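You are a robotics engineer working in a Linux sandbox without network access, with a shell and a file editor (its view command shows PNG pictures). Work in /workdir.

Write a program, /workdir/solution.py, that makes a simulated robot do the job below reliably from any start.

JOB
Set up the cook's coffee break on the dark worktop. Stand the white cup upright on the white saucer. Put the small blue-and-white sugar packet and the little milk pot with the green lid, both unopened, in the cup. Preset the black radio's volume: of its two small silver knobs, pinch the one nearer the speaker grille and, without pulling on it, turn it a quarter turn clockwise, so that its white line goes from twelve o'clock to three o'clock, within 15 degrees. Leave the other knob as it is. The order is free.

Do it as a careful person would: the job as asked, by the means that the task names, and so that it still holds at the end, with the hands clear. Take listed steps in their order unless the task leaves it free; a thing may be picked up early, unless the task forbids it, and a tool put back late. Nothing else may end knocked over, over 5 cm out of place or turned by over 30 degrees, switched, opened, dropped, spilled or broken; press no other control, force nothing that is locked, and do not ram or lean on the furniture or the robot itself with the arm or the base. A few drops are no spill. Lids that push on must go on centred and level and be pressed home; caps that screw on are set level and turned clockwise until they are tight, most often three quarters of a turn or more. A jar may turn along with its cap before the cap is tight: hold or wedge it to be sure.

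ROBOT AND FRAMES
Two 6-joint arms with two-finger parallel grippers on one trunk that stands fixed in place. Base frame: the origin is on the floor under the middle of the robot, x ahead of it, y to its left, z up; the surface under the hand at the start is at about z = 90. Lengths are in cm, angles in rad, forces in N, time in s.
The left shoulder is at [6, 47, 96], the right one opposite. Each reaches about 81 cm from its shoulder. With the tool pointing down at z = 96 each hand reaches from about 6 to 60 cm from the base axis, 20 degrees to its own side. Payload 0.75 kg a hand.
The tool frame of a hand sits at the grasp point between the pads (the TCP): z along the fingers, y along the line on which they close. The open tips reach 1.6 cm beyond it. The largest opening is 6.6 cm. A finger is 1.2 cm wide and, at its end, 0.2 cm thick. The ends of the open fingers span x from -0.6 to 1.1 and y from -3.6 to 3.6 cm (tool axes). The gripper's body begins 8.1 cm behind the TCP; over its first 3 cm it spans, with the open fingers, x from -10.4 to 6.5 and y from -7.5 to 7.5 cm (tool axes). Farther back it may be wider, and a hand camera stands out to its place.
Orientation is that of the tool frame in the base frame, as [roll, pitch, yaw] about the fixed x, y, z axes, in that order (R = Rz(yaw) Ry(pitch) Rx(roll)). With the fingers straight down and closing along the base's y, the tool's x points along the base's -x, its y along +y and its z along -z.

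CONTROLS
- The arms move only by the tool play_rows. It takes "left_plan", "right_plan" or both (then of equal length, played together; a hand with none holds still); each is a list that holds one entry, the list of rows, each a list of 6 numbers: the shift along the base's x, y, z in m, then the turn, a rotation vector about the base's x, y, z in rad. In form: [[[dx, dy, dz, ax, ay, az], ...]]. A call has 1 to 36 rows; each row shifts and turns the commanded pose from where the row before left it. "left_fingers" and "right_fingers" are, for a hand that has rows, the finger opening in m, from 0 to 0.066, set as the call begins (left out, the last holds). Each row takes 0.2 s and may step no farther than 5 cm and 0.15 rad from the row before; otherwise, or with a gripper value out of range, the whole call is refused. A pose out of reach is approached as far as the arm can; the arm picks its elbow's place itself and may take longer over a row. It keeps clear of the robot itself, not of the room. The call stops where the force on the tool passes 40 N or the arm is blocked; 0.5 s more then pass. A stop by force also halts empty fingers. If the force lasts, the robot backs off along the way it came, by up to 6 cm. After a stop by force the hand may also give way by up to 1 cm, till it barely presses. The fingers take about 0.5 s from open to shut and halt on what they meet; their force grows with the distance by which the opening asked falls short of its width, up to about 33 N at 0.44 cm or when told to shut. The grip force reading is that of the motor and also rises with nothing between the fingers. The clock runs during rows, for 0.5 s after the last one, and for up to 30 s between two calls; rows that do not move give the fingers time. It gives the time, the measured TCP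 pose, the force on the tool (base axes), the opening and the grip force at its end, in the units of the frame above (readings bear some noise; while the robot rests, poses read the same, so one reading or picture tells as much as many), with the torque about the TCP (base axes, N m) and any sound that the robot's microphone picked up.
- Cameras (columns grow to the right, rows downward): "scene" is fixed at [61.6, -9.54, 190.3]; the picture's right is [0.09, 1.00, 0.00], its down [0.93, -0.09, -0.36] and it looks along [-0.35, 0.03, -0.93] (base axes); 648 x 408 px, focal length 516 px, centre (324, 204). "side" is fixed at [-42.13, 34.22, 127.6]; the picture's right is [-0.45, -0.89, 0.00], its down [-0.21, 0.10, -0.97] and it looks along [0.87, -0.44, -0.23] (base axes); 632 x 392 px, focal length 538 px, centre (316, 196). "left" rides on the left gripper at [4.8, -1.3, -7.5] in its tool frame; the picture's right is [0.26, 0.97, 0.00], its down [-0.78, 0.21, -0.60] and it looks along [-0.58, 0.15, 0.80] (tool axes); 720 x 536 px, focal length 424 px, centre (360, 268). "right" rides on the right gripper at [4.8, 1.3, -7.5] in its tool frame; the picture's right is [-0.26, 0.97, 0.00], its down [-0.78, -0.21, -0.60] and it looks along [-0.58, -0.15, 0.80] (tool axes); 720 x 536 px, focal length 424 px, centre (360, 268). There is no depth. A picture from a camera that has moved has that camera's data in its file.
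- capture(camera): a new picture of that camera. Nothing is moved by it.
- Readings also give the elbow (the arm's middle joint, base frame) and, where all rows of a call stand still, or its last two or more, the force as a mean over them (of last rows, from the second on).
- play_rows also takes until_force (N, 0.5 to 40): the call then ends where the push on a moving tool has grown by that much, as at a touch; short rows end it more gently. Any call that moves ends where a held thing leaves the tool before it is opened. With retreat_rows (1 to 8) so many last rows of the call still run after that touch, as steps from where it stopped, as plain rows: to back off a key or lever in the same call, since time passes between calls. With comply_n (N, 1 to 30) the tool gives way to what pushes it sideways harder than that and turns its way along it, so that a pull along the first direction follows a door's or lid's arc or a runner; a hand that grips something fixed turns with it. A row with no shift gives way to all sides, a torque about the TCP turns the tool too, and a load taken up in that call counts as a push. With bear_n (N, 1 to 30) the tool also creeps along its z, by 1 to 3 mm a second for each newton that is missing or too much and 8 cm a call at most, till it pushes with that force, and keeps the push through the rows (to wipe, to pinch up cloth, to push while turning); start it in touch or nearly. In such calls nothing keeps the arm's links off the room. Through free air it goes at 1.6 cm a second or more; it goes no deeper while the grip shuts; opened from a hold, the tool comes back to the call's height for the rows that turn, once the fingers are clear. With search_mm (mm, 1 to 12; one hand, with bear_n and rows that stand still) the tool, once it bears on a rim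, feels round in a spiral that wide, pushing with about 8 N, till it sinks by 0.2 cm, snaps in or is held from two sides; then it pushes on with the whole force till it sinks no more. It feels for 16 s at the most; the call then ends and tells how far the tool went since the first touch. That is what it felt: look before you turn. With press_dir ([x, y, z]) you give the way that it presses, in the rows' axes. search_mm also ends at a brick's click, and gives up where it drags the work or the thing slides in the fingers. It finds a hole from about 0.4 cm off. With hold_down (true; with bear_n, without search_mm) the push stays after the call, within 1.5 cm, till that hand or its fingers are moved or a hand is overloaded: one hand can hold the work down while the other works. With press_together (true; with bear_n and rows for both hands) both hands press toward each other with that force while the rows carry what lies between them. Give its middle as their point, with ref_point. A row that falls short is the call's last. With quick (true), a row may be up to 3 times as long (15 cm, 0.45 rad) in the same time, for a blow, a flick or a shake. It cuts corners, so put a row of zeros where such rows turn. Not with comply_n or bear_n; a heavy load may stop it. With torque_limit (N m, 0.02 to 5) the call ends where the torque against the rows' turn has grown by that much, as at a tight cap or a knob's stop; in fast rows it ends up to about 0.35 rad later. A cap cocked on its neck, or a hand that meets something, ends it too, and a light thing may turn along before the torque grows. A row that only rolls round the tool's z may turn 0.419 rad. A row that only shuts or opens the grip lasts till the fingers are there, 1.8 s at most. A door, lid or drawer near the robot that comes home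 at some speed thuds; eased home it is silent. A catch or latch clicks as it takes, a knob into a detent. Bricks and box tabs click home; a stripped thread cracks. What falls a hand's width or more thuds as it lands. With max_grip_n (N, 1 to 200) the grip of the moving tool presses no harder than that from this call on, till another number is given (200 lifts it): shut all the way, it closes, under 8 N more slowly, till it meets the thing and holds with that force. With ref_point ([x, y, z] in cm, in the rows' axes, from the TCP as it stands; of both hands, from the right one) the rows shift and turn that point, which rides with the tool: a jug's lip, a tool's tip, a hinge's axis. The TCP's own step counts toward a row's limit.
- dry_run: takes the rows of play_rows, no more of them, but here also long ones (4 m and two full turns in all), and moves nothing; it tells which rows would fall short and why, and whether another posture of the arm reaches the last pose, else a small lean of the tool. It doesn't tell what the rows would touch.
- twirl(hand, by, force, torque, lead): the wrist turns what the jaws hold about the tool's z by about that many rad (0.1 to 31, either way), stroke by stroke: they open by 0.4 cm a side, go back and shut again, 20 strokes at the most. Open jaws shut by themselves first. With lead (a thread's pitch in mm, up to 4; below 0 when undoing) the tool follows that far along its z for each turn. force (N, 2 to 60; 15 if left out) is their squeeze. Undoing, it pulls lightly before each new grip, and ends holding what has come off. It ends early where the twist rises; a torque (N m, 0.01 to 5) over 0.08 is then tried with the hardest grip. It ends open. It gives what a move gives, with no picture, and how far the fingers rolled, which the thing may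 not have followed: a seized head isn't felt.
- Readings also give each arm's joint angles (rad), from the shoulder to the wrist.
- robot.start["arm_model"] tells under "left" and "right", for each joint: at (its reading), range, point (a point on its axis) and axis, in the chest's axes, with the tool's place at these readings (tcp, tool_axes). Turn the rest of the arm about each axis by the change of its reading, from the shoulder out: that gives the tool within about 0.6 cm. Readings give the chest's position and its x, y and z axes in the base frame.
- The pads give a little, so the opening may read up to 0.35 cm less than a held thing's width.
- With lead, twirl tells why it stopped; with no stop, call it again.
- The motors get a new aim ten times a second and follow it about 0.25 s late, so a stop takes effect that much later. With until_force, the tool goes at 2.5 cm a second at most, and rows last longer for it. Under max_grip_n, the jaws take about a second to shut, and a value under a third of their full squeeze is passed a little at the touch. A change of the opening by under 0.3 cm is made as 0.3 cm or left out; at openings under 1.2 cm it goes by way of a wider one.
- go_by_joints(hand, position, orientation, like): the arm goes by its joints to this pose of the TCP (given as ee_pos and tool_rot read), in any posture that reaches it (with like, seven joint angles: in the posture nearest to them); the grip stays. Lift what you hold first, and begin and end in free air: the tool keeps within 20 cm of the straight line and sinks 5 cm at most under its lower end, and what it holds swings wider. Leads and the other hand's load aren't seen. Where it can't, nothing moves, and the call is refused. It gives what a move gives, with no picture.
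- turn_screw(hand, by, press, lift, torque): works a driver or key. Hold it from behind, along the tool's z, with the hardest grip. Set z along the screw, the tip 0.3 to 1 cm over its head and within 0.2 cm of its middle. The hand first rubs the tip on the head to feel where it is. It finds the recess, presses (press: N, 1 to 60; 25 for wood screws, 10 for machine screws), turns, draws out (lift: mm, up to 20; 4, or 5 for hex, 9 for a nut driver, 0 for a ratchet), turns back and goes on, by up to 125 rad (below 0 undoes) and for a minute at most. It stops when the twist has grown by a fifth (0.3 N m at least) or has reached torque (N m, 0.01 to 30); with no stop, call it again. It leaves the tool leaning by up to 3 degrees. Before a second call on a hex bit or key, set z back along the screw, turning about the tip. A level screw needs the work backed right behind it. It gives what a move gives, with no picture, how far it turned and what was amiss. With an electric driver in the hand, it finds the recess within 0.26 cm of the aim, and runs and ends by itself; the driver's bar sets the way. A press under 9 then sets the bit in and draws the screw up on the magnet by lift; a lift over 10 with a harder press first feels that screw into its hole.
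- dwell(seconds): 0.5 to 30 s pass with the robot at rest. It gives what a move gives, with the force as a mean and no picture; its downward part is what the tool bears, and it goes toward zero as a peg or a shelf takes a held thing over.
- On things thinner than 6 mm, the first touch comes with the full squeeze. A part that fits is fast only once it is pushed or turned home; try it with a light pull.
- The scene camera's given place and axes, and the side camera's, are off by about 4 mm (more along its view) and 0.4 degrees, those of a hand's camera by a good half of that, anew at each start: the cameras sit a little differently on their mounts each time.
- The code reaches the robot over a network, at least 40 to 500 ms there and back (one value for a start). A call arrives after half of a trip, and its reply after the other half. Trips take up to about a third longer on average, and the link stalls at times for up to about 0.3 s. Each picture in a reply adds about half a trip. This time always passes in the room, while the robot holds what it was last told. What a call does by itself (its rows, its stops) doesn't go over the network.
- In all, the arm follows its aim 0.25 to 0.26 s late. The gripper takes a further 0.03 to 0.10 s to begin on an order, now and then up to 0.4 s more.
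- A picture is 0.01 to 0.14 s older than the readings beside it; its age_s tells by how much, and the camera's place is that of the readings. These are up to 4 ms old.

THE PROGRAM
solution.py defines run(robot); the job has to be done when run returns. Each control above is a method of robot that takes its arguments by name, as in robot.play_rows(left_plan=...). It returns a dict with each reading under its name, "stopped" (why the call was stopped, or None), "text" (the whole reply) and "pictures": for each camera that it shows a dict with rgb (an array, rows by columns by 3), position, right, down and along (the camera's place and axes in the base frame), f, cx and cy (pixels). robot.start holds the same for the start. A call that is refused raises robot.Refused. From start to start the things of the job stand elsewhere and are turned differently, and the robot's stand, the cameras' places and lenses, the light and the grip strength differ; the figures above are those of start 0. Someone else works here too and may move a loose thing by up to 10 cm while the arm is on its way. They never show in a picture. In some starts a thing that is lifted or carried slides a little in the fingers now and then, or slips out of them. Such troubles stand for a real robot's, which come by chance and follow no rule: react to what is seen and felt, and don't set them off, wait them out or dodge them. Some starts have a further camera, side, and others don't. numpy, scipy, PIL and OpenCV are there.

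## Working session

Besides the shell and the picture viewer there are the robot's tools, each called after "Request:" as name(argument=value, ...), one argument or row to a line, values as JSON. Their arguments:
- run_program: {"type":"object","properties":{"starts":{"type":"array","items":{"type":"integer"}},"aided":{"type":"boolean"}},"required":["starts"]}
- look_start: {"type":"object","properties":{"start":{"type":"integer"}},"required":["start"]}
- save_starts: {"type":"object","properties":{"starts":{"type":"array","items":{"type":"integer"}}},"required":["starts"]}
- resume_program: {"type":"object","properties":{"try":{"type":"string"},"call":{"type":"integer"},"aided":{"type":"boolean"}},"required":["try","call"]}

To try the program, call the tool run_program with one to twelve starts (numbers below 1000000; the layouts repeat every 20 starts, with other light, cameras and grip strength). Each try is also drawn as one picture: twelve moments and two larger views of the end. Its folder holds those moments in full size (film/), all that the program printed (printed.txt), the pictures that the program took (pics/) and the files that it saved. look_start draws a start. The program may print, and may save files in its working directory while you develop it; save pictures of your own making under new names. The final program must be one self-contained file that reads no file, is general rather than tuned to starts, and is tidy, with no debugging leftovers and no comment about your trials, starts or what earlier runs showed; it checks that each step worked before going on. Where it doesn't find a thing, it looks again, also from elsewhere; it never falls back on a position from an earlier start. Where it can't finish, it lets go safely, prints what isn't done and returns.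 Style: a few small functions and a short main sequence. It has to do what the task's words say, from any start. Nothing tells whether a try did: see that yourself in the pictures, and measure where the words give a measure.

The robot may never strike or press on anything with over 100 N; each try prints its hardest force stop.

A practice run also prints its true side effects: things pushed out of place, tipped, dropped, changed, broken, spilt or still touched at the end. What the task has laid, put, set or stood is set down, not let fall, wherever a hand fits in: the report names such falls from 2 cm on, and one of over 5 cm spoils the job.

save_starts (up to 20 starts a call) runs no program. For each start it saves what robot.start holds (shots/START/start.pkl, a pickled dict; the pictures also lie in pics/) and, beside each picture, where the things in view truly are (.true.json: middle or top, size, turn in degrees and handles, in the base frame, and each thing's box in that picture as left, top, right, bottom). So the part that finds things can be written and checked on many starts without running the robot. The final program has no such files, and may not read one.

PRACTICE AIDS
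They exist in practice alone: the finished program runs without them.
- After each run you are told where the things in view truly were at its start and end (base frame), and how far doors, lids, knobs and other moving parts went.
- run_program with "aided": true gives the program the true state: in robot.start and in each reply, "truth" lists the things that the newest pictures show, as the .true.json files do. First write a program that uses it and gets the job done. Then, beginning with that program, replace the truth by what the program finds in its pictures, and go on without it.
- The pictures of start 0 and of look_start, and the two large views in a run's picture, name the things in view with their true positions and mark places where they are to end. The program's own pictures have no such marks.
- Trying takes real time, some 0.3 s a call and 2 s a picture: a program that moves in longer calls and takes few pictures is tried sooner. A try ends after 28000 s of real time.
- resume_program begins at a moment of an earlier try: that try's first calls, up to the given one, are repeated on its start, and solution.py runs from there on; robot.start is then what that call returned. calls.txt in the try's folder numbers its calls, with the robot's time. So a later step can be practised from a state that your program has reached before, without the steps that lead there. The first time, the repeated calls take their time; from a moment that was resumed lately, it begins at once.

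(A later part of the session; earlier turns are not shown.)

```bash
cd /workdir; ls; ls dev src; cat dev/build.sh; cat dev/inject.py
```

```text
dev
pics
runs
shots
solution.py
src
start0
dev:
a.png
b.png
build.sh
cal.pkl
calib.py
calls.py
chk.py
crops.py
cupgrip.py
debug.py
draw.py
errs.py
eval_far.py
exp_base.py
far.pkl
far_feat.py
far_fit.py
far_stats.py
feat.pkl
fing.py
forms.py
fric.py
handle.py
held.py
inject.py
kin.py
lag.py
m_scene_0.png
m_scene_9.png
m_side_0.png
mc.py
mont.py
off2.py
off3.py
off4.py
offline.py
pics.py
pinches.py
pinchgeo.py
plan_knob.py
plan_test.py
replay.py
rests.py
show.py
snap.py
solution_keep.py
solution_v1_debug.py
sub.py
summ.py

src:
a_base.py
b_vision.py
c_plan.py
d_job.py
#!/bin/bash
cd /workdir; cat src/[a-z]_*.py > solution.py
for extra in "$@"; do cat dev/$extra.py >> solution.py; done
python -c "import ast;ast.parse(open('solution.py').read())" && wc -l solution.py

# ======== development only: let go of one thing in mid-carry
_run2 = run
class _Slippy:
    def __init__(s, robot):
        s._r, s.start, s.Refused = robot, robot.start, robot.Refused
        s.rng = np.random.default_rng(int(robot.start["pictures"]["scene"]["rgb"].sum()))
        s.todo = {w for w in ("sugar", "milk", "cup") if s.rng.random() < (0.5 if w == "cup" else 0.7)}
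        s.width = {}
    def __getattr__(s, name):
        if name.startswith("__"): raise AttributeError(name)
        return getattr(s._r, name)
    def play_rows(s, **kw):
        frames = _inspect.stack(0)[1:14]; names = [f.function for f in frames]
        h = "left" if "left_plan" in kw else "right"; rows = kw[h + "_plan"][0]
        what = None
        if "drop_in_cup" in names and "release" not in names and "check_grip" not in names and len(rows) > 8:
            what = [f for f in frames if f.function == "transfer"][0].frame.f_locals["name"]
            go = s.rng.random() < 0.25 if "glide" in names else True
        elif "carry" in names and "glide" not in names and "check_grip" not in names:
            what, go = "cup", True
        if what in s.todo and go:
            s.todo.discard(what); k = int(s.rng.integers(2, len(rows) - 4))
            r = s._r.play_rows(**{h + "_plan": [rows[:k]]})
            s._r.play_rows(**{h + "_plan": [rows[k:k + 2]], h + "_fingers": (r[h + "_grip_width"] + 1.5) / 100})
            r = s._r.play_rows(**{h + "_plan": [[[0] * 6] * 6], h + "_fingers": 0})
            r["stopped"] = f"INJECTED slip of {what} at row {k} of {len(rows)}"
            return r
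        return s._r.play_rows(**kw)
def run(robot):
    _run2(_Slippy(robot))
```

```bash
cd /workdir; cat src/a_base.py src/b_vision.py
```

```text
"""Set up the coffee break: sugar and milk into the cup, cup onto the saucer, volume knob to three o'clock.

Lengths are in cm and angles in degrees. A pose is a 4x4 matrix in the base frame; most helpers
also take stacks of poses. Every picture refines both where the things stand and how far the
arms' joints are from their readings, and all moves are planned in that corrected frame.
"""
import copy

import cv2
import numpy as np
from numpy.linalg import inv, norm
from scipy.spatial.transform import Rotation


class Trouble(Exception):
    """A step did not work as planned."""


class Overload(Trouble):
    """The force reading has stopped a move."""


# ---------------------------------------------------------------- geometry

def shift(x=0.0, y=0.0, z=0.0):
    offset = np.stack(np.broadcast_arrays(x, y, z), -1)
    pose = np.tile(np.eye(4), offset.shape[:-1] + (1, 1))
    pose[..., :3, 3] = offset
    return pose


def turn(axis, angle):
    i, j = {"x": (1, 2), "y": (2, 0), "z": (0, 1)}[axis]
    pose = np.tile(np.eye(4), np.shape(angle) + (1, 1))
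    pose[..., i, i] = pose[..., j, j] = np.cos(np.radians(angle))
    pose[..., j, i] = np.sin(np.radians(angle))
    pose[..., i, j] = -pose[..., j, i]
    return pose


def to_pose(values):
    """The pose for x, y, z, roll, pitch, yaw."""
    x, y, z, roll, pitch, yaw = np.moveaxis(values, -1, 0)
    return shift(x, y, z) @ turn("z", yaw) @ turn("y", pitch) @ turn("x", roll)


def to_values(pose):
    return np.r_[pose[:3, 3], Rotation.from_matrix(pose[:3, :3]).as_euler("xyz", degrees=True)]


def stated_pose(picture):
    return np.r_[np.c_[picture["right"], picture["down"], picture["along"], picture["position"]], [[0, 0, 0, 1]]]


def apply(pose, points):
    return points @ np.swapaxes(pose[..., :3, :3], -1, -2) + pose[..., None, :3, 3]


def between(start, end):
    """The shift (cm) and the rotation vector (rad) that lead from one pose to another."""
    rotation = end[..., :3, :3] @ np.swapaxes(start[..., :3, :3], -1, -2)
    return end[..., :3, 3] - start[..., :3, 3], Rotation.from_matrix(rotation).as_rotvec()


def moved(pose, way, rotation):
    """The pose after such a shift and turn."""
    result = shift(*(pose[:3, 3] + way).T)
    result[..., :3, :3] = Rotation.from_rotvec(rotation).as_matrix() @ pose[:3, :3]
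    return result


def angle_of(y, x):
    return np.degrees(np.arctan2(y, x))


def wrap(angle):
    return (angle + 180) % 360 - 180


def grid(*axes):
    """All combinations of the given values, one flat array for each axis."""
    return [values.ravel() for values in np.meshgrid(*axes, indexing="ij")]


def lattice(xs, ys, zs):
    return np.stack(grid(xs, ys, zs), -1).astype(float)


def circle(radius, z, count=48):
    angles = np.arange(count) * 2 * np.pi / count
    return np.c_[radius * np.cos(angles), radius * np.sin(angles), np.full(count, z)]


def eased(steps):
    """Fractions of a way, up to 1, that start and end slowly; no step is over 1 / steps."""
    count = int(np.ceil(1.5 * steps)) + 1
    t = np.arange(1, count + 1) / count
    return t * t * (3 - 2 * t)


# ---------------------------------------------------------------- arms

WIDE_OPEN = 6.6
NOTHING = np.zeros((0, 3))
DOWN = turn("y", 180)                                   # fingers down, closing along y
JOINT_PLAY = np.array([0.15, 0.95, 0.3, 0.15, 0.2, 0.15])  # how far friction lets each joint trail
JOINT_SAG = np.array([0.031, 0.017])                    # shoulder and elbow, per cm of lever
STRETCHED = -45                                         # elbow angle from which friction reads as a large force

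# Sections of a finger, from its tip back: tool z, span in x, inner and outer face beyond the gap.
FINGER = [(1.6, -0.19, 0.78, 0.0, 0.23), (-1.4, -1.26, 1.33, 0.29, 1.73),
          (-4.6, -2.6, 2.9, 0.5, 2.6), (-6.5, -2.9, 3.1, 0.5, 2.7)]
HAND = [lattice([-3.5, 0, 3.5], np.linspace(-7.5, 7.5, 7), [-7.5, -10.3]),          # the fingers' rail
        lattice([3.5, 6.5], [-2.6, 0, 2.6], [-7, -9.5]),                            # the camera
        np.r_[lattice([-3.5, -7, -10.5], [-2.5, 0, 2.5], [-8]), lattice([-7, -12], [-2.5, 0, 2.5], [-11, -13])],
        lattice([-4, 0, 4], [-4, 0, 4], [-14, -18, -22])]                           # the wrist
FOREARM = lattice([-28, -15, -10, -5, 0], [-3.5, 3.5], [-3.5, 3.5])


def finger_corners(side, opening, sections=FINGER):
    return np.array([[x, side * (opening / 2 + y), z] for z, x0, x1, inner, outer in sections
                     for x in (x0, x1) for y in (inner, outer)])


class Arm:
    """One arm: its kinematics, and moves that allow for the offsets, sag and play of its joints."""

    def __init__(self, robot, name):
        self.robot, self.name = robot, name
        model = robot.start["arm_model"][name]
        chain = np.array([model["point"][i] for i in (1, 3, 5)] + [model["tcp"]])
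        self.shoulder = chain[0] + robot.start["chest position"]
        self.upper, self.fore, self.hand = norm(np.diff(chain, axis=0), axis=1)
        self.offset = np.zeros(6)       # true joint angles less their readings
        self.load = NOTHING             # points round what the hand holds, in the tool frame
        self.take_readings(robot.start)
        self.stated_mount = inv(self.forward(self.read)) @ stated_pose(robot.start["pictures"][name])
        self.mount = self.stated_mount  # the hand camera's true pose in the tool frame
        self.aim = self.forward(self.read - self.sag(self.read))    # the pose that the motors are told
        self.heading = np.zeros(6)      # the way that each joint last moved

    def take_readings(self, reply):
        values = np.r_[reply[self.name + "_ee_pos"], np.degrees(reply[self.name + "_tool_rot"])]
        self.read = self.inverse(to_pose(values), clip=True)
        self.opening = reply[self.name + "_grip_width"]

    @property
    def joints(self):
        return self.read + self.offset

    @property
    def pose(self):
        return self.forward(self.joints)

    def links(self, joints):
        """The poses of the elbow, the wrist and the tool."""
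        q = np.moveaxis(joints, -1, 0)
        elbow = shift(*self.shoulder) @ turn("z", q[0]) @ turn("y", q[1]) @ shift(z=self.upper)
        wrist = elbow @ turn("y", q[2]) @ shift(x=self.fore)
        flange = wrist @ turn("x", q[3]) @ turn("y", q[4]) @ turn("x", q[5])
        return elbow, wrist, flange @ shift(x=self.hand) @ turn("y", 90)

    def forward(self, joints):
        return self.links(joints)[2]

    def inverse(self, pose, clip=False):
        """Joint angles for a tool pose; out of reach they are nan, or those of the stretched arm."""
        x, y, z = np.moveaxis(pose[..., :3, 3] - self.hand * pose[..., :3, 2] - self.shoulder, -1, 0)
        span, a, b = np.sqrt(x * x + y * y + z * z), self.upper, self.fore
        span = np.where(span < a + b, span, a + b if clip else np.nan)
        arccos = lambda value: np.degrees(np.arccos(np.clip(value, -1, 1)))
        waist = angle_of(y, x)
        shoulder = angle_of(np.hypot(x, y), z) - arccos((a * a + span ** 2 - b * b) / (2 * a * span))
        elbow = 90 - arccos((a * a + b * b - span ** 2) / (2 * a * b))
        m = turn("y", -shoulder - elbow) @ turn("z", -waist) @ pose @ turn("y", -90)
        return np.stack([waist, shoulder, elbow, angle_of(m[..., 1, 0], -m[..., 2, 0]),
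                         arccos(m[..., 0, 0]), angle_of(m[..., 0, 1], m[..., 0, 2])], -1)

    def sag(self, joints):
        elbow, _, tool = self.links(joints)
        sag = np.zeros(np.shape(joints))
        sag[..., 1] = JOINT_SAG[0] * norm(tool[..., :2, 3] - self.shoulder[:2], axis=-1)
        sag[..., 2] = JOINT_SAG[1] * norm(tool[..., :2, 3] - elbow[..., :2, 3], axis=-1)
        return sag

    def play(self, rows, **options):
        """Play rows; raises Trouble where the robot ends the call early."""
        reply = self.robot.play_rows(**{self.name + "_plan": [np.asarray(rows).tolist()]}, **options)
        self.take_readings(reply)
        if reply["stopped"] or "out of reach" in reply["text"]:
            self.aim = self.forward(self.read - self.sag(self.read))
            why = reply["stopped"] or "out of reach"
            raise (Overload if "force" in why else Trouble)(f"the {self.name} arm did not finish a move ({why})")

    def follow(self, path, touching=False, tries=5):
        """Go through true joint angles, leading each joint by what it will trail; in free air, learn from the miss."""
        if np.isnan(path).any():
            raise Trouble(f"the way is out of the {self.name} arm's reach")
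        wanted = path - self.offset
        leads = []
        for step in np.diff(wanted, axis=0, prepend=[self.read]):
            self.heading = np.clip(self.heading + step / 0.04, -1, 1)
            leads.append(JOINT_PLAY * self.heading)
        aims = self.forward(wanted + leads - self.sag(wanted))
        shifts, turns = between(np.concatenate([[self.aim], aims[:-1]]), aims)
        parts = 1 + np.maximum(norm(shifts, axis=1) / 4.5, norm(turns, axis=1) / 0.14).astype(int)
        rows = np.r_[np.repeat(np.c_[shifts / 100, turns] / parts[:, None], parts, axis=0), np.zeros((3, 6))]
        self.aim = aims[-1]
        try:
            for part in np.array_split(rows, -(-len(rows) // 36)):
                self.play(part)
        except Overload:
            if self.read[2] > STRETCHED or not tries:
                raise
            return self.follow(path[norm(path - self.joints, axis=1).argmin():], touching, tries - 1)
        if not touching:
            way, rotation = between(self.forward(wanted[-1]), self.forward(self.read))
            self.aim = moved(self.aim, 0.7 * np.clip(way, -1, 1), 0.7 * np.clip(rotation, -0.03, 0.03))

    def glide(self, goal, step=1.0, touching=False):
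        """Move the tool in a straight line."""
        start = self.pose
        way, rotation = between(start, goal)
        t = eased(max(norm(way) / step, norm(rotation) / 0.08))[:, None]
        self.follow(self.inverse(moved(start, t * way, t * rotation)), touching)

    def miss(self, goal):
        return norm(self.pose[:3, 3] - goal[:3, 3])

    def settle(self, goal):
        """Glide to a pose in free air and take out what is left of the error."""
        for _ in range(3):
            self.glide(goal)
            if self.miss(goal) > 0.8:
                raise Trouble(f"something is in the {self.name} hand's way")
            if self.miss(goal) < 0.22:
                return

    def lower(self, goal):
        """Go down toward a pose in small steps, till what the hand holds has landed; it may have slid lower."""
        self.glide(shift(z=2.3) @ goal)
        for step in shift(z=np.arange(1.8, -1.3, -0.5)) @ goal:
            before = self.pose[2, 3]
            self.glide(step, touching=True)
            if self.pose[2, 3] > max(before - 0.2, step[2, 3] + 0.4):
                return

    def grip(self, opening, force=200):
        self.play(np.zeros((3, 6)), max_grip_n=force, **{self.name + "_fingers": min(opening, WIDE_OPEN) / 100})


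# ---------------------------------------------------------------- the things

TOP = 90.0                              # height of the worktop
CUP_RADIUS, CUP_INSIDE, CUP_FOOT, CUP_HEIGHT = 4.0, 3.65, 2.82, 6.7
SEAT = shift(z=0.75)                    # where the cup stands in the saucer's frame
WALL_SLOPE = (CUP_RADIUS - CUP_FOOT) / CUP_HEIGHT
HANDLE = np.array([[4.7, 0, 5.6], [5.4, 0, 5.6], [6.1, 0, 5.4], [6.6, 0, 4.8], [6.7, 0, 4.0], [6.6, 0, 3.2],
                   [6.1, 0, 2.4], [5.3, 0, 1.9]])
KNOB = shift(-1.6, -5.2, 5.6)           # the volume knob's face; x points into the radio
KNOB_WIDTH = 2.7
OTHER_KNOB = shift(-1.6, -9.9, 5.6)
KNOB_PANEL = lattice([-1.6, 0], [-11.3, -3.8], [4.2, 7])


def rectangle(half_x, half_y, z):
    """Sixteen points round a level rectangle, corners included."""
    edge = np.array([-1, -0.5, 0, 0.5])
    unit = np.r_[np.c_[edge, -np.ones(4)], np.c_[np.ones(4), edge]]
    return np.c_[np.r_[unit, -unit] * [half_x, half_y], np.full(16, z)]


class Shape:
    """How a convex thing looks: rims that bound its outline, and the channel in which it stands out.

    `margin` is how far to either side of a rim the search samples that channel, `least_visible` the share
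    of the outline by which it can be checked, and `least_fit` how well that must fit at a new place."""

    def __init__(self, rims, margin, channel="light", yaws=(0,), least_visible=0.3, least_fit=0.6):
        self.rims, self.margin, self.channel, self.yaws = np.array(rims), margin, channel, yaws
        self.least_visible, self.least_fit = least_visible, least_fit
        self.points = self.rims.reshape(-1, 3)
        self.middle = self.rims[0].mean(0, keepdims=True)
        rim = self.rims[0]
        along = np.roll(rim, -1, 0) - np.roll(rim, 1, 0)
        outward = np.cross(along, np.cross(rim - self.middle, along))
        self.outward = outward / norm(outward, axis=1, keepdims=True)


# A thing's frame lies on the worktop under its middle; the cup's handle points along x.
# The radio's lies under the middle of its front, and what shows of it is the grille.
SHAPES = {
    "saucer": Shape([circle(7.07, 1.35)], 0.8, least_visible=0.08),
    "cup": Shape([circle(CUP_RADIUS, CUP_HEIGHT), circle(CUP_FOOT, 0.1)], 0.45),
    "milk": Shape([circle(1.68, 1.65, 32)], 0.3, "green"),
    "sugar": Shape([rectangle(1.68, 1.09, 1.2), rectangle(1.68, 1.09, 0)], 0.25,
                   yaws=range(0, 180, 15), least_fit=0.82),
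    "radio": Shape([apply(shift(-0.08, 4.6, 8.25) @ turn("y", 90), rectangle(5.48, 6.59, 0))], 0.5,
                   yaws=range(-30, 31, 10), least_fit=0.75),
}
POT = np.array([circle(1.82, 0.76, 32), circle(1.24, -0.8, 32)])
FALLEN = {"milk": [Shape(apply(shift(z=0.85) @ turn("y", 180), POT), 0.3, least_fit=0.85),
                   Shape(apply(shift(z=1.4) @ turn("y", 70), POT), 0.4, "light or green",
                         yaws=range(0, 360, 15), least_fit=0.75)]}      # lid down, and on its side


# ---------------------------------------------------------------- pictures

class View:
    """One picture, split into the channels that the things are found in."""

    def __init__(self, picture, arm=None):
        red, green, blue = cv2.split(cv2.GaussianBlur(picture["rgb"].astype(np.float32), (0, 0), 0.8))
        light = (red + green + blue) / 3
        lid = 400 * np.maximum(green - np.maximum(red, blue) - 0.04 * light, 0) / (light + 40)
        self.channels = {"light": light, "green": lid, "light or green": light + lid,
                         "blue": (blue - red) / (blue + red + 20)}
        self.focal, self.centre = picture["f"], np.array([picture["cx"], picture["cy"]])
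        self.stated, self.arm = stated_pose(picture), arm
        self.hidden = np.zeros(light.shape, np.uint8)

    def project(self, camera, points):
        local = apply(inv(camera), points)
        depth = np.where(local[..., 2:] > 0.5, local[..., 2:], np.nan)
        return self.centre + self.focal * local[..., :2] / depth
< truncated lines 326-353 >
...des, axis=1)
    where = np.interp((np.arange(count) + 0.5) / count * lengths.sum(), np.r_[0, lengths.cumsum()],
                      np.arange(len(lengths) + 1))
    k, part = where.astype(int), (where % 1)[:, None]
    normals = np.c_[sides[k, 1], -sides[k, 0]] / lengths[k, None]
    return points[first[k]] * (1 - part) + points[second[k]] * part, normals


def find_mount(view, arm):
    """The hand camera's true pose in the tool frame, from where the dark fingertips show."""
    mount = arm.stated_mount
    for span, step, gap in ((0.8, 0.1, 5), (0.16, 0.02, 1.5)):
        steps = np.arange(-span, span + step / 2, step)
        mounts, score = shift(*grid(steps, steps, steps)) @ mount, 0
        for side in (-1, 1):
            corners = finger_corners(side, arm.opening, FINGER[:2])
            points, normals = outline(corners, view.project(mount, corners), 90)
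            near_tip = points[:, 2] > -1
            pixels, across = view.project(mounts, points[near_tip]), gap * normals[near_tip]
            ratio = (view.sample("light", pixels + across) + 12) / (view.sample("light", pixels - across) + 12)
            score = score + np.nansum(np.tanh(np.log(ratio) / 0.4), axis=1)
        mount = mounts[score.argmax()]
    return mount


# ---------------------------------------------------------------- what is known of the scene

STANDING = np.array([3, 3, 0.03, 0.2, 0.2, 20])         # spread of a thing newly found on the worktop
SPREADS = {"left": [1.3, 1.3, 1.3, 2.5, 2.5, 3], "right": [1.3, 1.3, 1.3, 2.5, 2.5, 3],
           "scene": [0.4, 0.4, 0.6, 0.4, 0.4, 0.4], **{name: STANDING for name in SHAPES}}
SLOT = {name: slice(6 * i, 6 * i + 6) for i, name in enumerate(SPREADS)}
NUDGED = np.array([0.5, 0.5, 0.03, 0.2, 0.2, 2])        # spread of a thing that the hand has touched
JOINT_DRIFT = np.full(6, 0.07)                          # change of a joint's offset between pictures


class Scene:
    """A Kalman filter over the joint offsets, the scene camera's error and the things' poses."""

    def __init__(self, robot):
        self.robot = robot
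        self.arms = [Arm(robot, "left"), Arm(robot, "right")]
        self.state = np.zeros(6 * len(SLOT))
        self.cov = np.diag(np.concatenate(list(SPREADS.values())) ** 2)
        self.shapes = dict(SHAPES)      # how each thing looks, the way that it lies now
        self.standing = set()           # the things known to stand free on the worktop
        self.sightings = dict.fromkeys(SHAPES, 0)   # how often each has shown at its present place
        self.in_cup = set()
        self.surveyed = False           # whether all this has been checked since the last trouble
        self.view = None                # the last picture that was looked at
        for arm in self.arms:
            arm.mount = find_mount(self.capture(arm), arm)

    def pose(self, name):
        return to_pose(self.state[SLOT[name]])

    def put(self, name, pose, spread=STANDING):
        """Start a thing's estimate afresh."""
        slot = SLOT[name]
        self.state[slot] = to_values(pose)
        self.cov[slot, :] = self.cov[:, slot] = 0
        self.cov[slot, slot] = np.diag(np.square(spread))
        self.standing.add(name)
        self.sightings[name] = 0

    def loosen(self, name, spread):
        """Allow for a change of about this much."""
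        self.cov[SLOT[name], SLOT[name]] += np.diag(np.square(spread))

    def capture(self, arm=None):
        name = arm.name if arm else "scene"
        view = View(self.robot.capture(camera=name)["pictures"][name], arm)
        if arm:
            arm.read = arm.inverse(view.stated @ inv(arm.stated_mount), clip=True)
            self.loosen(name, JOINT_DRIFT)
        for each in [arm] if arm else self.arms:
            _, wrist, tool = each.links(each.joints)
            parts = [finger_corners(-1, each.opening), finger_corners(1, each.opening), each.load]
            if not arm:
                parts += [*HAND, apply(inv(tool) @ wrist, FOREARM)]
            for points in parts:
                view.hidden |= view.cover(self.pixels(view, tool, points), 5 if arm else 3)
        return view

    def camera(self, view, state=None):
        state = self.state if state is None else state
        if view.arm:
            return view.arm.forward(view.arm.read + state[..., SLOT[view.arm.name]]) @ view.arm.mount
        return view.stated @ to_pose(state[..., SLOT["scene"]])

    def pixels(self, view, pose, points):
        return view.project(self.camera(view), apply(pose, points))

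    def slopes(self, view, name, points):
        """Where points of a thing show, and how that changes with the state."""
        states = self.state + np.r_[np.zeros((1, len(self.state))), 1e-4 * np.eye(len(self.state))]
        pixels = view.project(self.camera(view, states), apply(to_pose(states[:, SLOT[name]]), points))
        return pixels[0], np.moveaxis(pixels[1:] - pixels[0], 0, -1) / 1e-4

    def scale(self, view, pose):
        """Pixels to the cm at a pose."""
        return view.focal / norm(pose[:3, 3] - self.camera(view)[:3, 3])

    def match(self, view, shape, poses, mask):
        """For each pose: the share of the visible outline that is there, and the share that is visible."""
        every = slice(None, None, len(shape.outward) // 16 if len(poses) > 1000 else 1)
        rims, across = shape.rims[:, every], shape.margin * shape.outward[every]
        inner, outer = (self.pixels(view, poses, points.reshape(-1, 3)).reshape(len(poses), len(rims), -1, 2)
                        for points in (rims - across, rims + across))
        outermost = np.nan_to_num(outer * (outer - inner)[:, :1]).sum(-1).argmax(1)[:, None, :, None]
        inner, outer = (view.sample(shape.channel, np.take_along_axis(pixels, outermost, 1)[:, 0], mask)
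                        for pixels in (inner, outer))
        contrast = (inner - outer) / (inner + outer + 20)
        visible = np.isfinite(contrast).sum(1)
        return np.nansum(np.tanh(np.maximum(contrast, 0) / 0.18), axis=1) / (visible + 0.5), visible / rims.shape[1]

    def search(self, view, name, mask, places, yaws, least_score, least_visible):
        """The pose, among these places and turns, at which the thing's outline fits best; None if none fits."""
        best, found = least_score, None
        for yaw in yaws if len(places) else ():
            poses = places @ turn("z", yaw)
            score, visible = self.match(view, self.shapes[name], poses, mask)
            score[visible < least_visible] = 0
            if score.max() > best:
                best, found = score.max(), poses[score.argmax()]
        return found

    def locate(self, view, name, mask):
        """Fit a thing to the picture, where it was or else at a new place. Tells whether that worked."""
        shape, known, near = self.shapes[name], self.pose(name), None
        step = 0.8 * shape.margin
        around = lambda radius: shift(*grid(*[np.arange(-radius, radius + step, step)] * 2)) @ known
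        if name in self.standing:
            doubt = np.clip(2 * np.sqrt(self.cov.diagonal()[SLOT[name]][0]), 1.5, 4)
            near = self.search(view, name, mask, around(doubt), [0], 0.78, shape.least_visible)
            if not (self.is_gone(view, name, mask) if near is None else self.has_moved(view, name, near)):
                return near is not None and self.refine(view, name, near, mask) > 0.45
        if name in self.standing and view.arm:
            places = shift(*around(13)[:, :2, 3].T, TOP)
        else:
            places = shift(*grid(np.arange(22, 68, step), np.arange(-58, 58, step)), TOP)
        places = places[np.isfinite(view.sample("light", self.pixels(view, places, shape.middle), mask))[:, 0]]
        far = self.search(view, name, mask, places, shape.yaws, 0.75, 0.55)
        pose = near if far is None else far
        if pose is not None and (name not in self.standing or self.has_moved(view, name, pose)):
            self.put(name, pose)
        return pose is not None and self.refine(view, name, pose, mask) > shape.least_fit

    def edges(self, view, name, mask, reach):
        """Outline points of a thing, their normals, and the pixels at which the edge really lies (nan for none)."""
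        shape, pose = self.shapes[name], self.pose(name)
        points, normals = outline(shape.points, self.pixels(view, pose, shape.points), 60)
        pixels = self.pixels(view, pose, points)
        reach = max(3, reach * self.scale(view, pose))
        steps = np.arange(-reach - 1, reach + 1.1, 0.5)
        line = view.sample(shape.channel, pixels[:, None] + steps[:, None] * normals[:, None], mask)
        fall = line[:, :-4] - line[:, 4:]
        clear = np.isfinite(fall).all(1)
        fall = np.nan_to_num(fall)
        peaks = (fall[:, 1:-1] >= np.maximum(fall[:, :-2], fall[:, 2:])) & (fall[:, 1:-1] > 10)
        peaks &= fall[:, 1:-1] > 0.4 * fall.max(1, keepdims=True)
        outermost = peaks.shape[1] - peaks[:, ::-1].argmax(1)
        before, at, after = (fall[np.arange(len(fall)), outermost + k] for k in (-1, 0, 1))
        offset = steps[2 + outermost] + 0.25 * (before - after) / (before - 2 * at + after - 1e-6)
        offset[~peaks.any(1)] = np.nan
        return points[clear], normals[clear], (pixels + offset[:, None] * normals)[clear]

    def correct(self, view, name, marks, prior, noise):
        """One round of the filter's update, from what `edges` gives. Gives the covariance and the errors left."""
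        points, normals, seen = (values[np.isfinite(marks[2][:, 0])] for values in marks)
        pixels, slopes = self.slopes(view, name, points)
        slopes = np.einsum("ni,nij->nj", normals, slopes)
        errors = ((seen - pixels) * normals).sum(1) + slopes @ (self.state - prior)
        shared = slopes @ self.cov @ slopes.T + 0.2
        left_over = np.zeros(len(errors))
        for _ in range(4):
            gain = np.linalg.solve(shared + np.diag(noise ** 2 + 2 * left_over ** 2), slopes @ self.cov).T
            left_over = errors - slopes @ gain @ errors
        self.state = prior + gain @ errors
        return self.cov - gain @ slopes @ self.cov, left_over

    def is_gone(self, view, name, mask):
        score, visible = self.match(view, self.shapes[name], self.pose(name)[None], mask)
        return visible[0] >= self.shapes[name].least_visible and score[0] < 0.5

    def has_moved(self, view, name, pose):
        middle = self.shapes[name].middle
        pixels, slope = self.slopes(view, name, middle)
        error = (self.pixels(view, pose, middle) - pixels)[0]
        spread = slope[0] @ self.cov @ slope[0].T + np.eye(2) * (0.25 * self.scale(view, pose)) ** 2
        turned = name == "sugar" and abs(wrap(2 * (to_values(pose)[5] - self.state[SLOT[name]][5]))) > 45
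        return turned or not error @ inv(spread) @ error < 14

    def mask(self, view, but=None):
        """What is hidden by the hand and by the standing things."""
        parts = [(name, shape.points) for name, shape in self.shapes.items()] + [("radio", KNOB_PANEL)]
        return view.hidden | sum(view.cover(self.pixels(view, self.pose(name), points), 3)
                                 for name, points in parts if name in self.standing - {but})

    def look(self, arm=None, also=()):
        """Take a picture, find the standing things and `also` in it, and refine the state.

        Gives True for each thing that shows and False for each that should show but doesn't."""
        view, shown = self.capture(arm), {}
        for name in SHAPES:
            if name not in self.standing and name not in also:
                continue
            before, mask = (self.state.copy(), self.cov.copy(), set(self.standing)), self.mask(view, but=name)
            if self.locate(view, name, mask):
                shown[name] = True
                self.sightings[name] += 1
                continue
            self.state, self.cov, self.standing = before
            if name in self.standing and self.is_gone(view, name, mask):
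                shown[name] = False
        if shown.get("cup"):
            self.find_handle(view, self.mask(view))
        for each in self.arms:
            each.offset = self.state[SLOT[each.name]].copy()
        self.view = view
        return shown

    def find_handle(self, view, mask):
        """Turn the cup's estimate to where a thin, light loop shows beside it."""
        turns = np.arange(0, 360, 4)
        pixels = self.pixels(view, self.pose("cup") @ turn("z", turns), HANDLE)
        beside = 0.9 * self.scale(view, self.pose("cup")) * circle(1, 0, 8)[:, :2]
        around = view.sample("light", pixels[:, :, None] + beside).reshape(len(turns), len(HANDLE), 2, 4)
        light, ground = view.sample("light", pixels, mask), around.max(2).min(2)
        score = np.nansum(np.tanh((light - ground) / (light + ground + 20) / 0.2) - 0.4, axis=1)
        if score.max() > 0.7:
            self.state[SLOT["cup"]][5] += turns[score.argmax()]

    def refine(self, view, name, pose, mask):
        """Pull a thing's middle to where it was found, then fit its outline. Tells how well, from 0 to 1."""
        prior, middle = self.state.copy(), self.shapes[name].middle.repeat(2, axis=0)
        self.correct(view, name, (middle, np.eye(2), self.pixels(view, pose, middle)), prior, 2.0)
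        for reach in (0.8, 0.6, 0.4, 0.25, 0.2):
            marks = self.edges(view, name, mask, reach)
            cov, errors = self.correct(view, name, marks, prior, 0.9)
        self.cov = (cov + cov.T) / 2
        close = (abs(errors) < 1.2).sum()
        return close / len(marks[0]) * self.match(view, self.shapes[name], self.pose(name)[None], mask)[0][0] if close > 11 else 0


def shows_in_cup(scene, name):
    """Whether the last picture has a patch of the thing's colour inside the cup's rim."""
    view, cup = scene.view, scene.pose("cup")
    mouth = view.cover(scene.pixels(view, cup, circle(CUP_INSIDE - 0.4, CUP_HEIGHT)), 0) > view.hidden
    channel, least = {"milk": ("green", 25), "sugar": ("blue", 0.1)}[name]
    colour = view.channels[channel][mouth]
    return mouth.any() and (colour > np.median(colour) + least).sum() > 0.5 * scene.scale(view, cup) ** 2


def line_angle(scene):
    """The knob's white line in the last picture, clockwise from twelve o'clock; None if it isn't plain."""
    angles, offsets = grid(np.arange(-135, 225), np.arange(-0.21, 0.22, 0.03))
    frames = scene.pose("radio") @ KNOB @ turn("x", angles) @ shift(y=offsets)
    strips = lattice([0], [-0.26, -0.05, 0.05, 0.26], np.arange(0.55, 1.1, 0.05))
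    light = scene.view.sample("light", scene.pixels(scene.view, frames, strips), scene.view.hidden)
    light = light.reshape(len(frames), 4, -1)
    line, beside = light[:, 1:3].mean(1), light[:, ::3].max(1)
    scores = np.nan_to_num((line - beside) / (line + beside + 20)).mean(1) * (1 - 2 * offsets ** 2)
    return angles[scores.argmax()] if scores.max() > 0.12 else None
```

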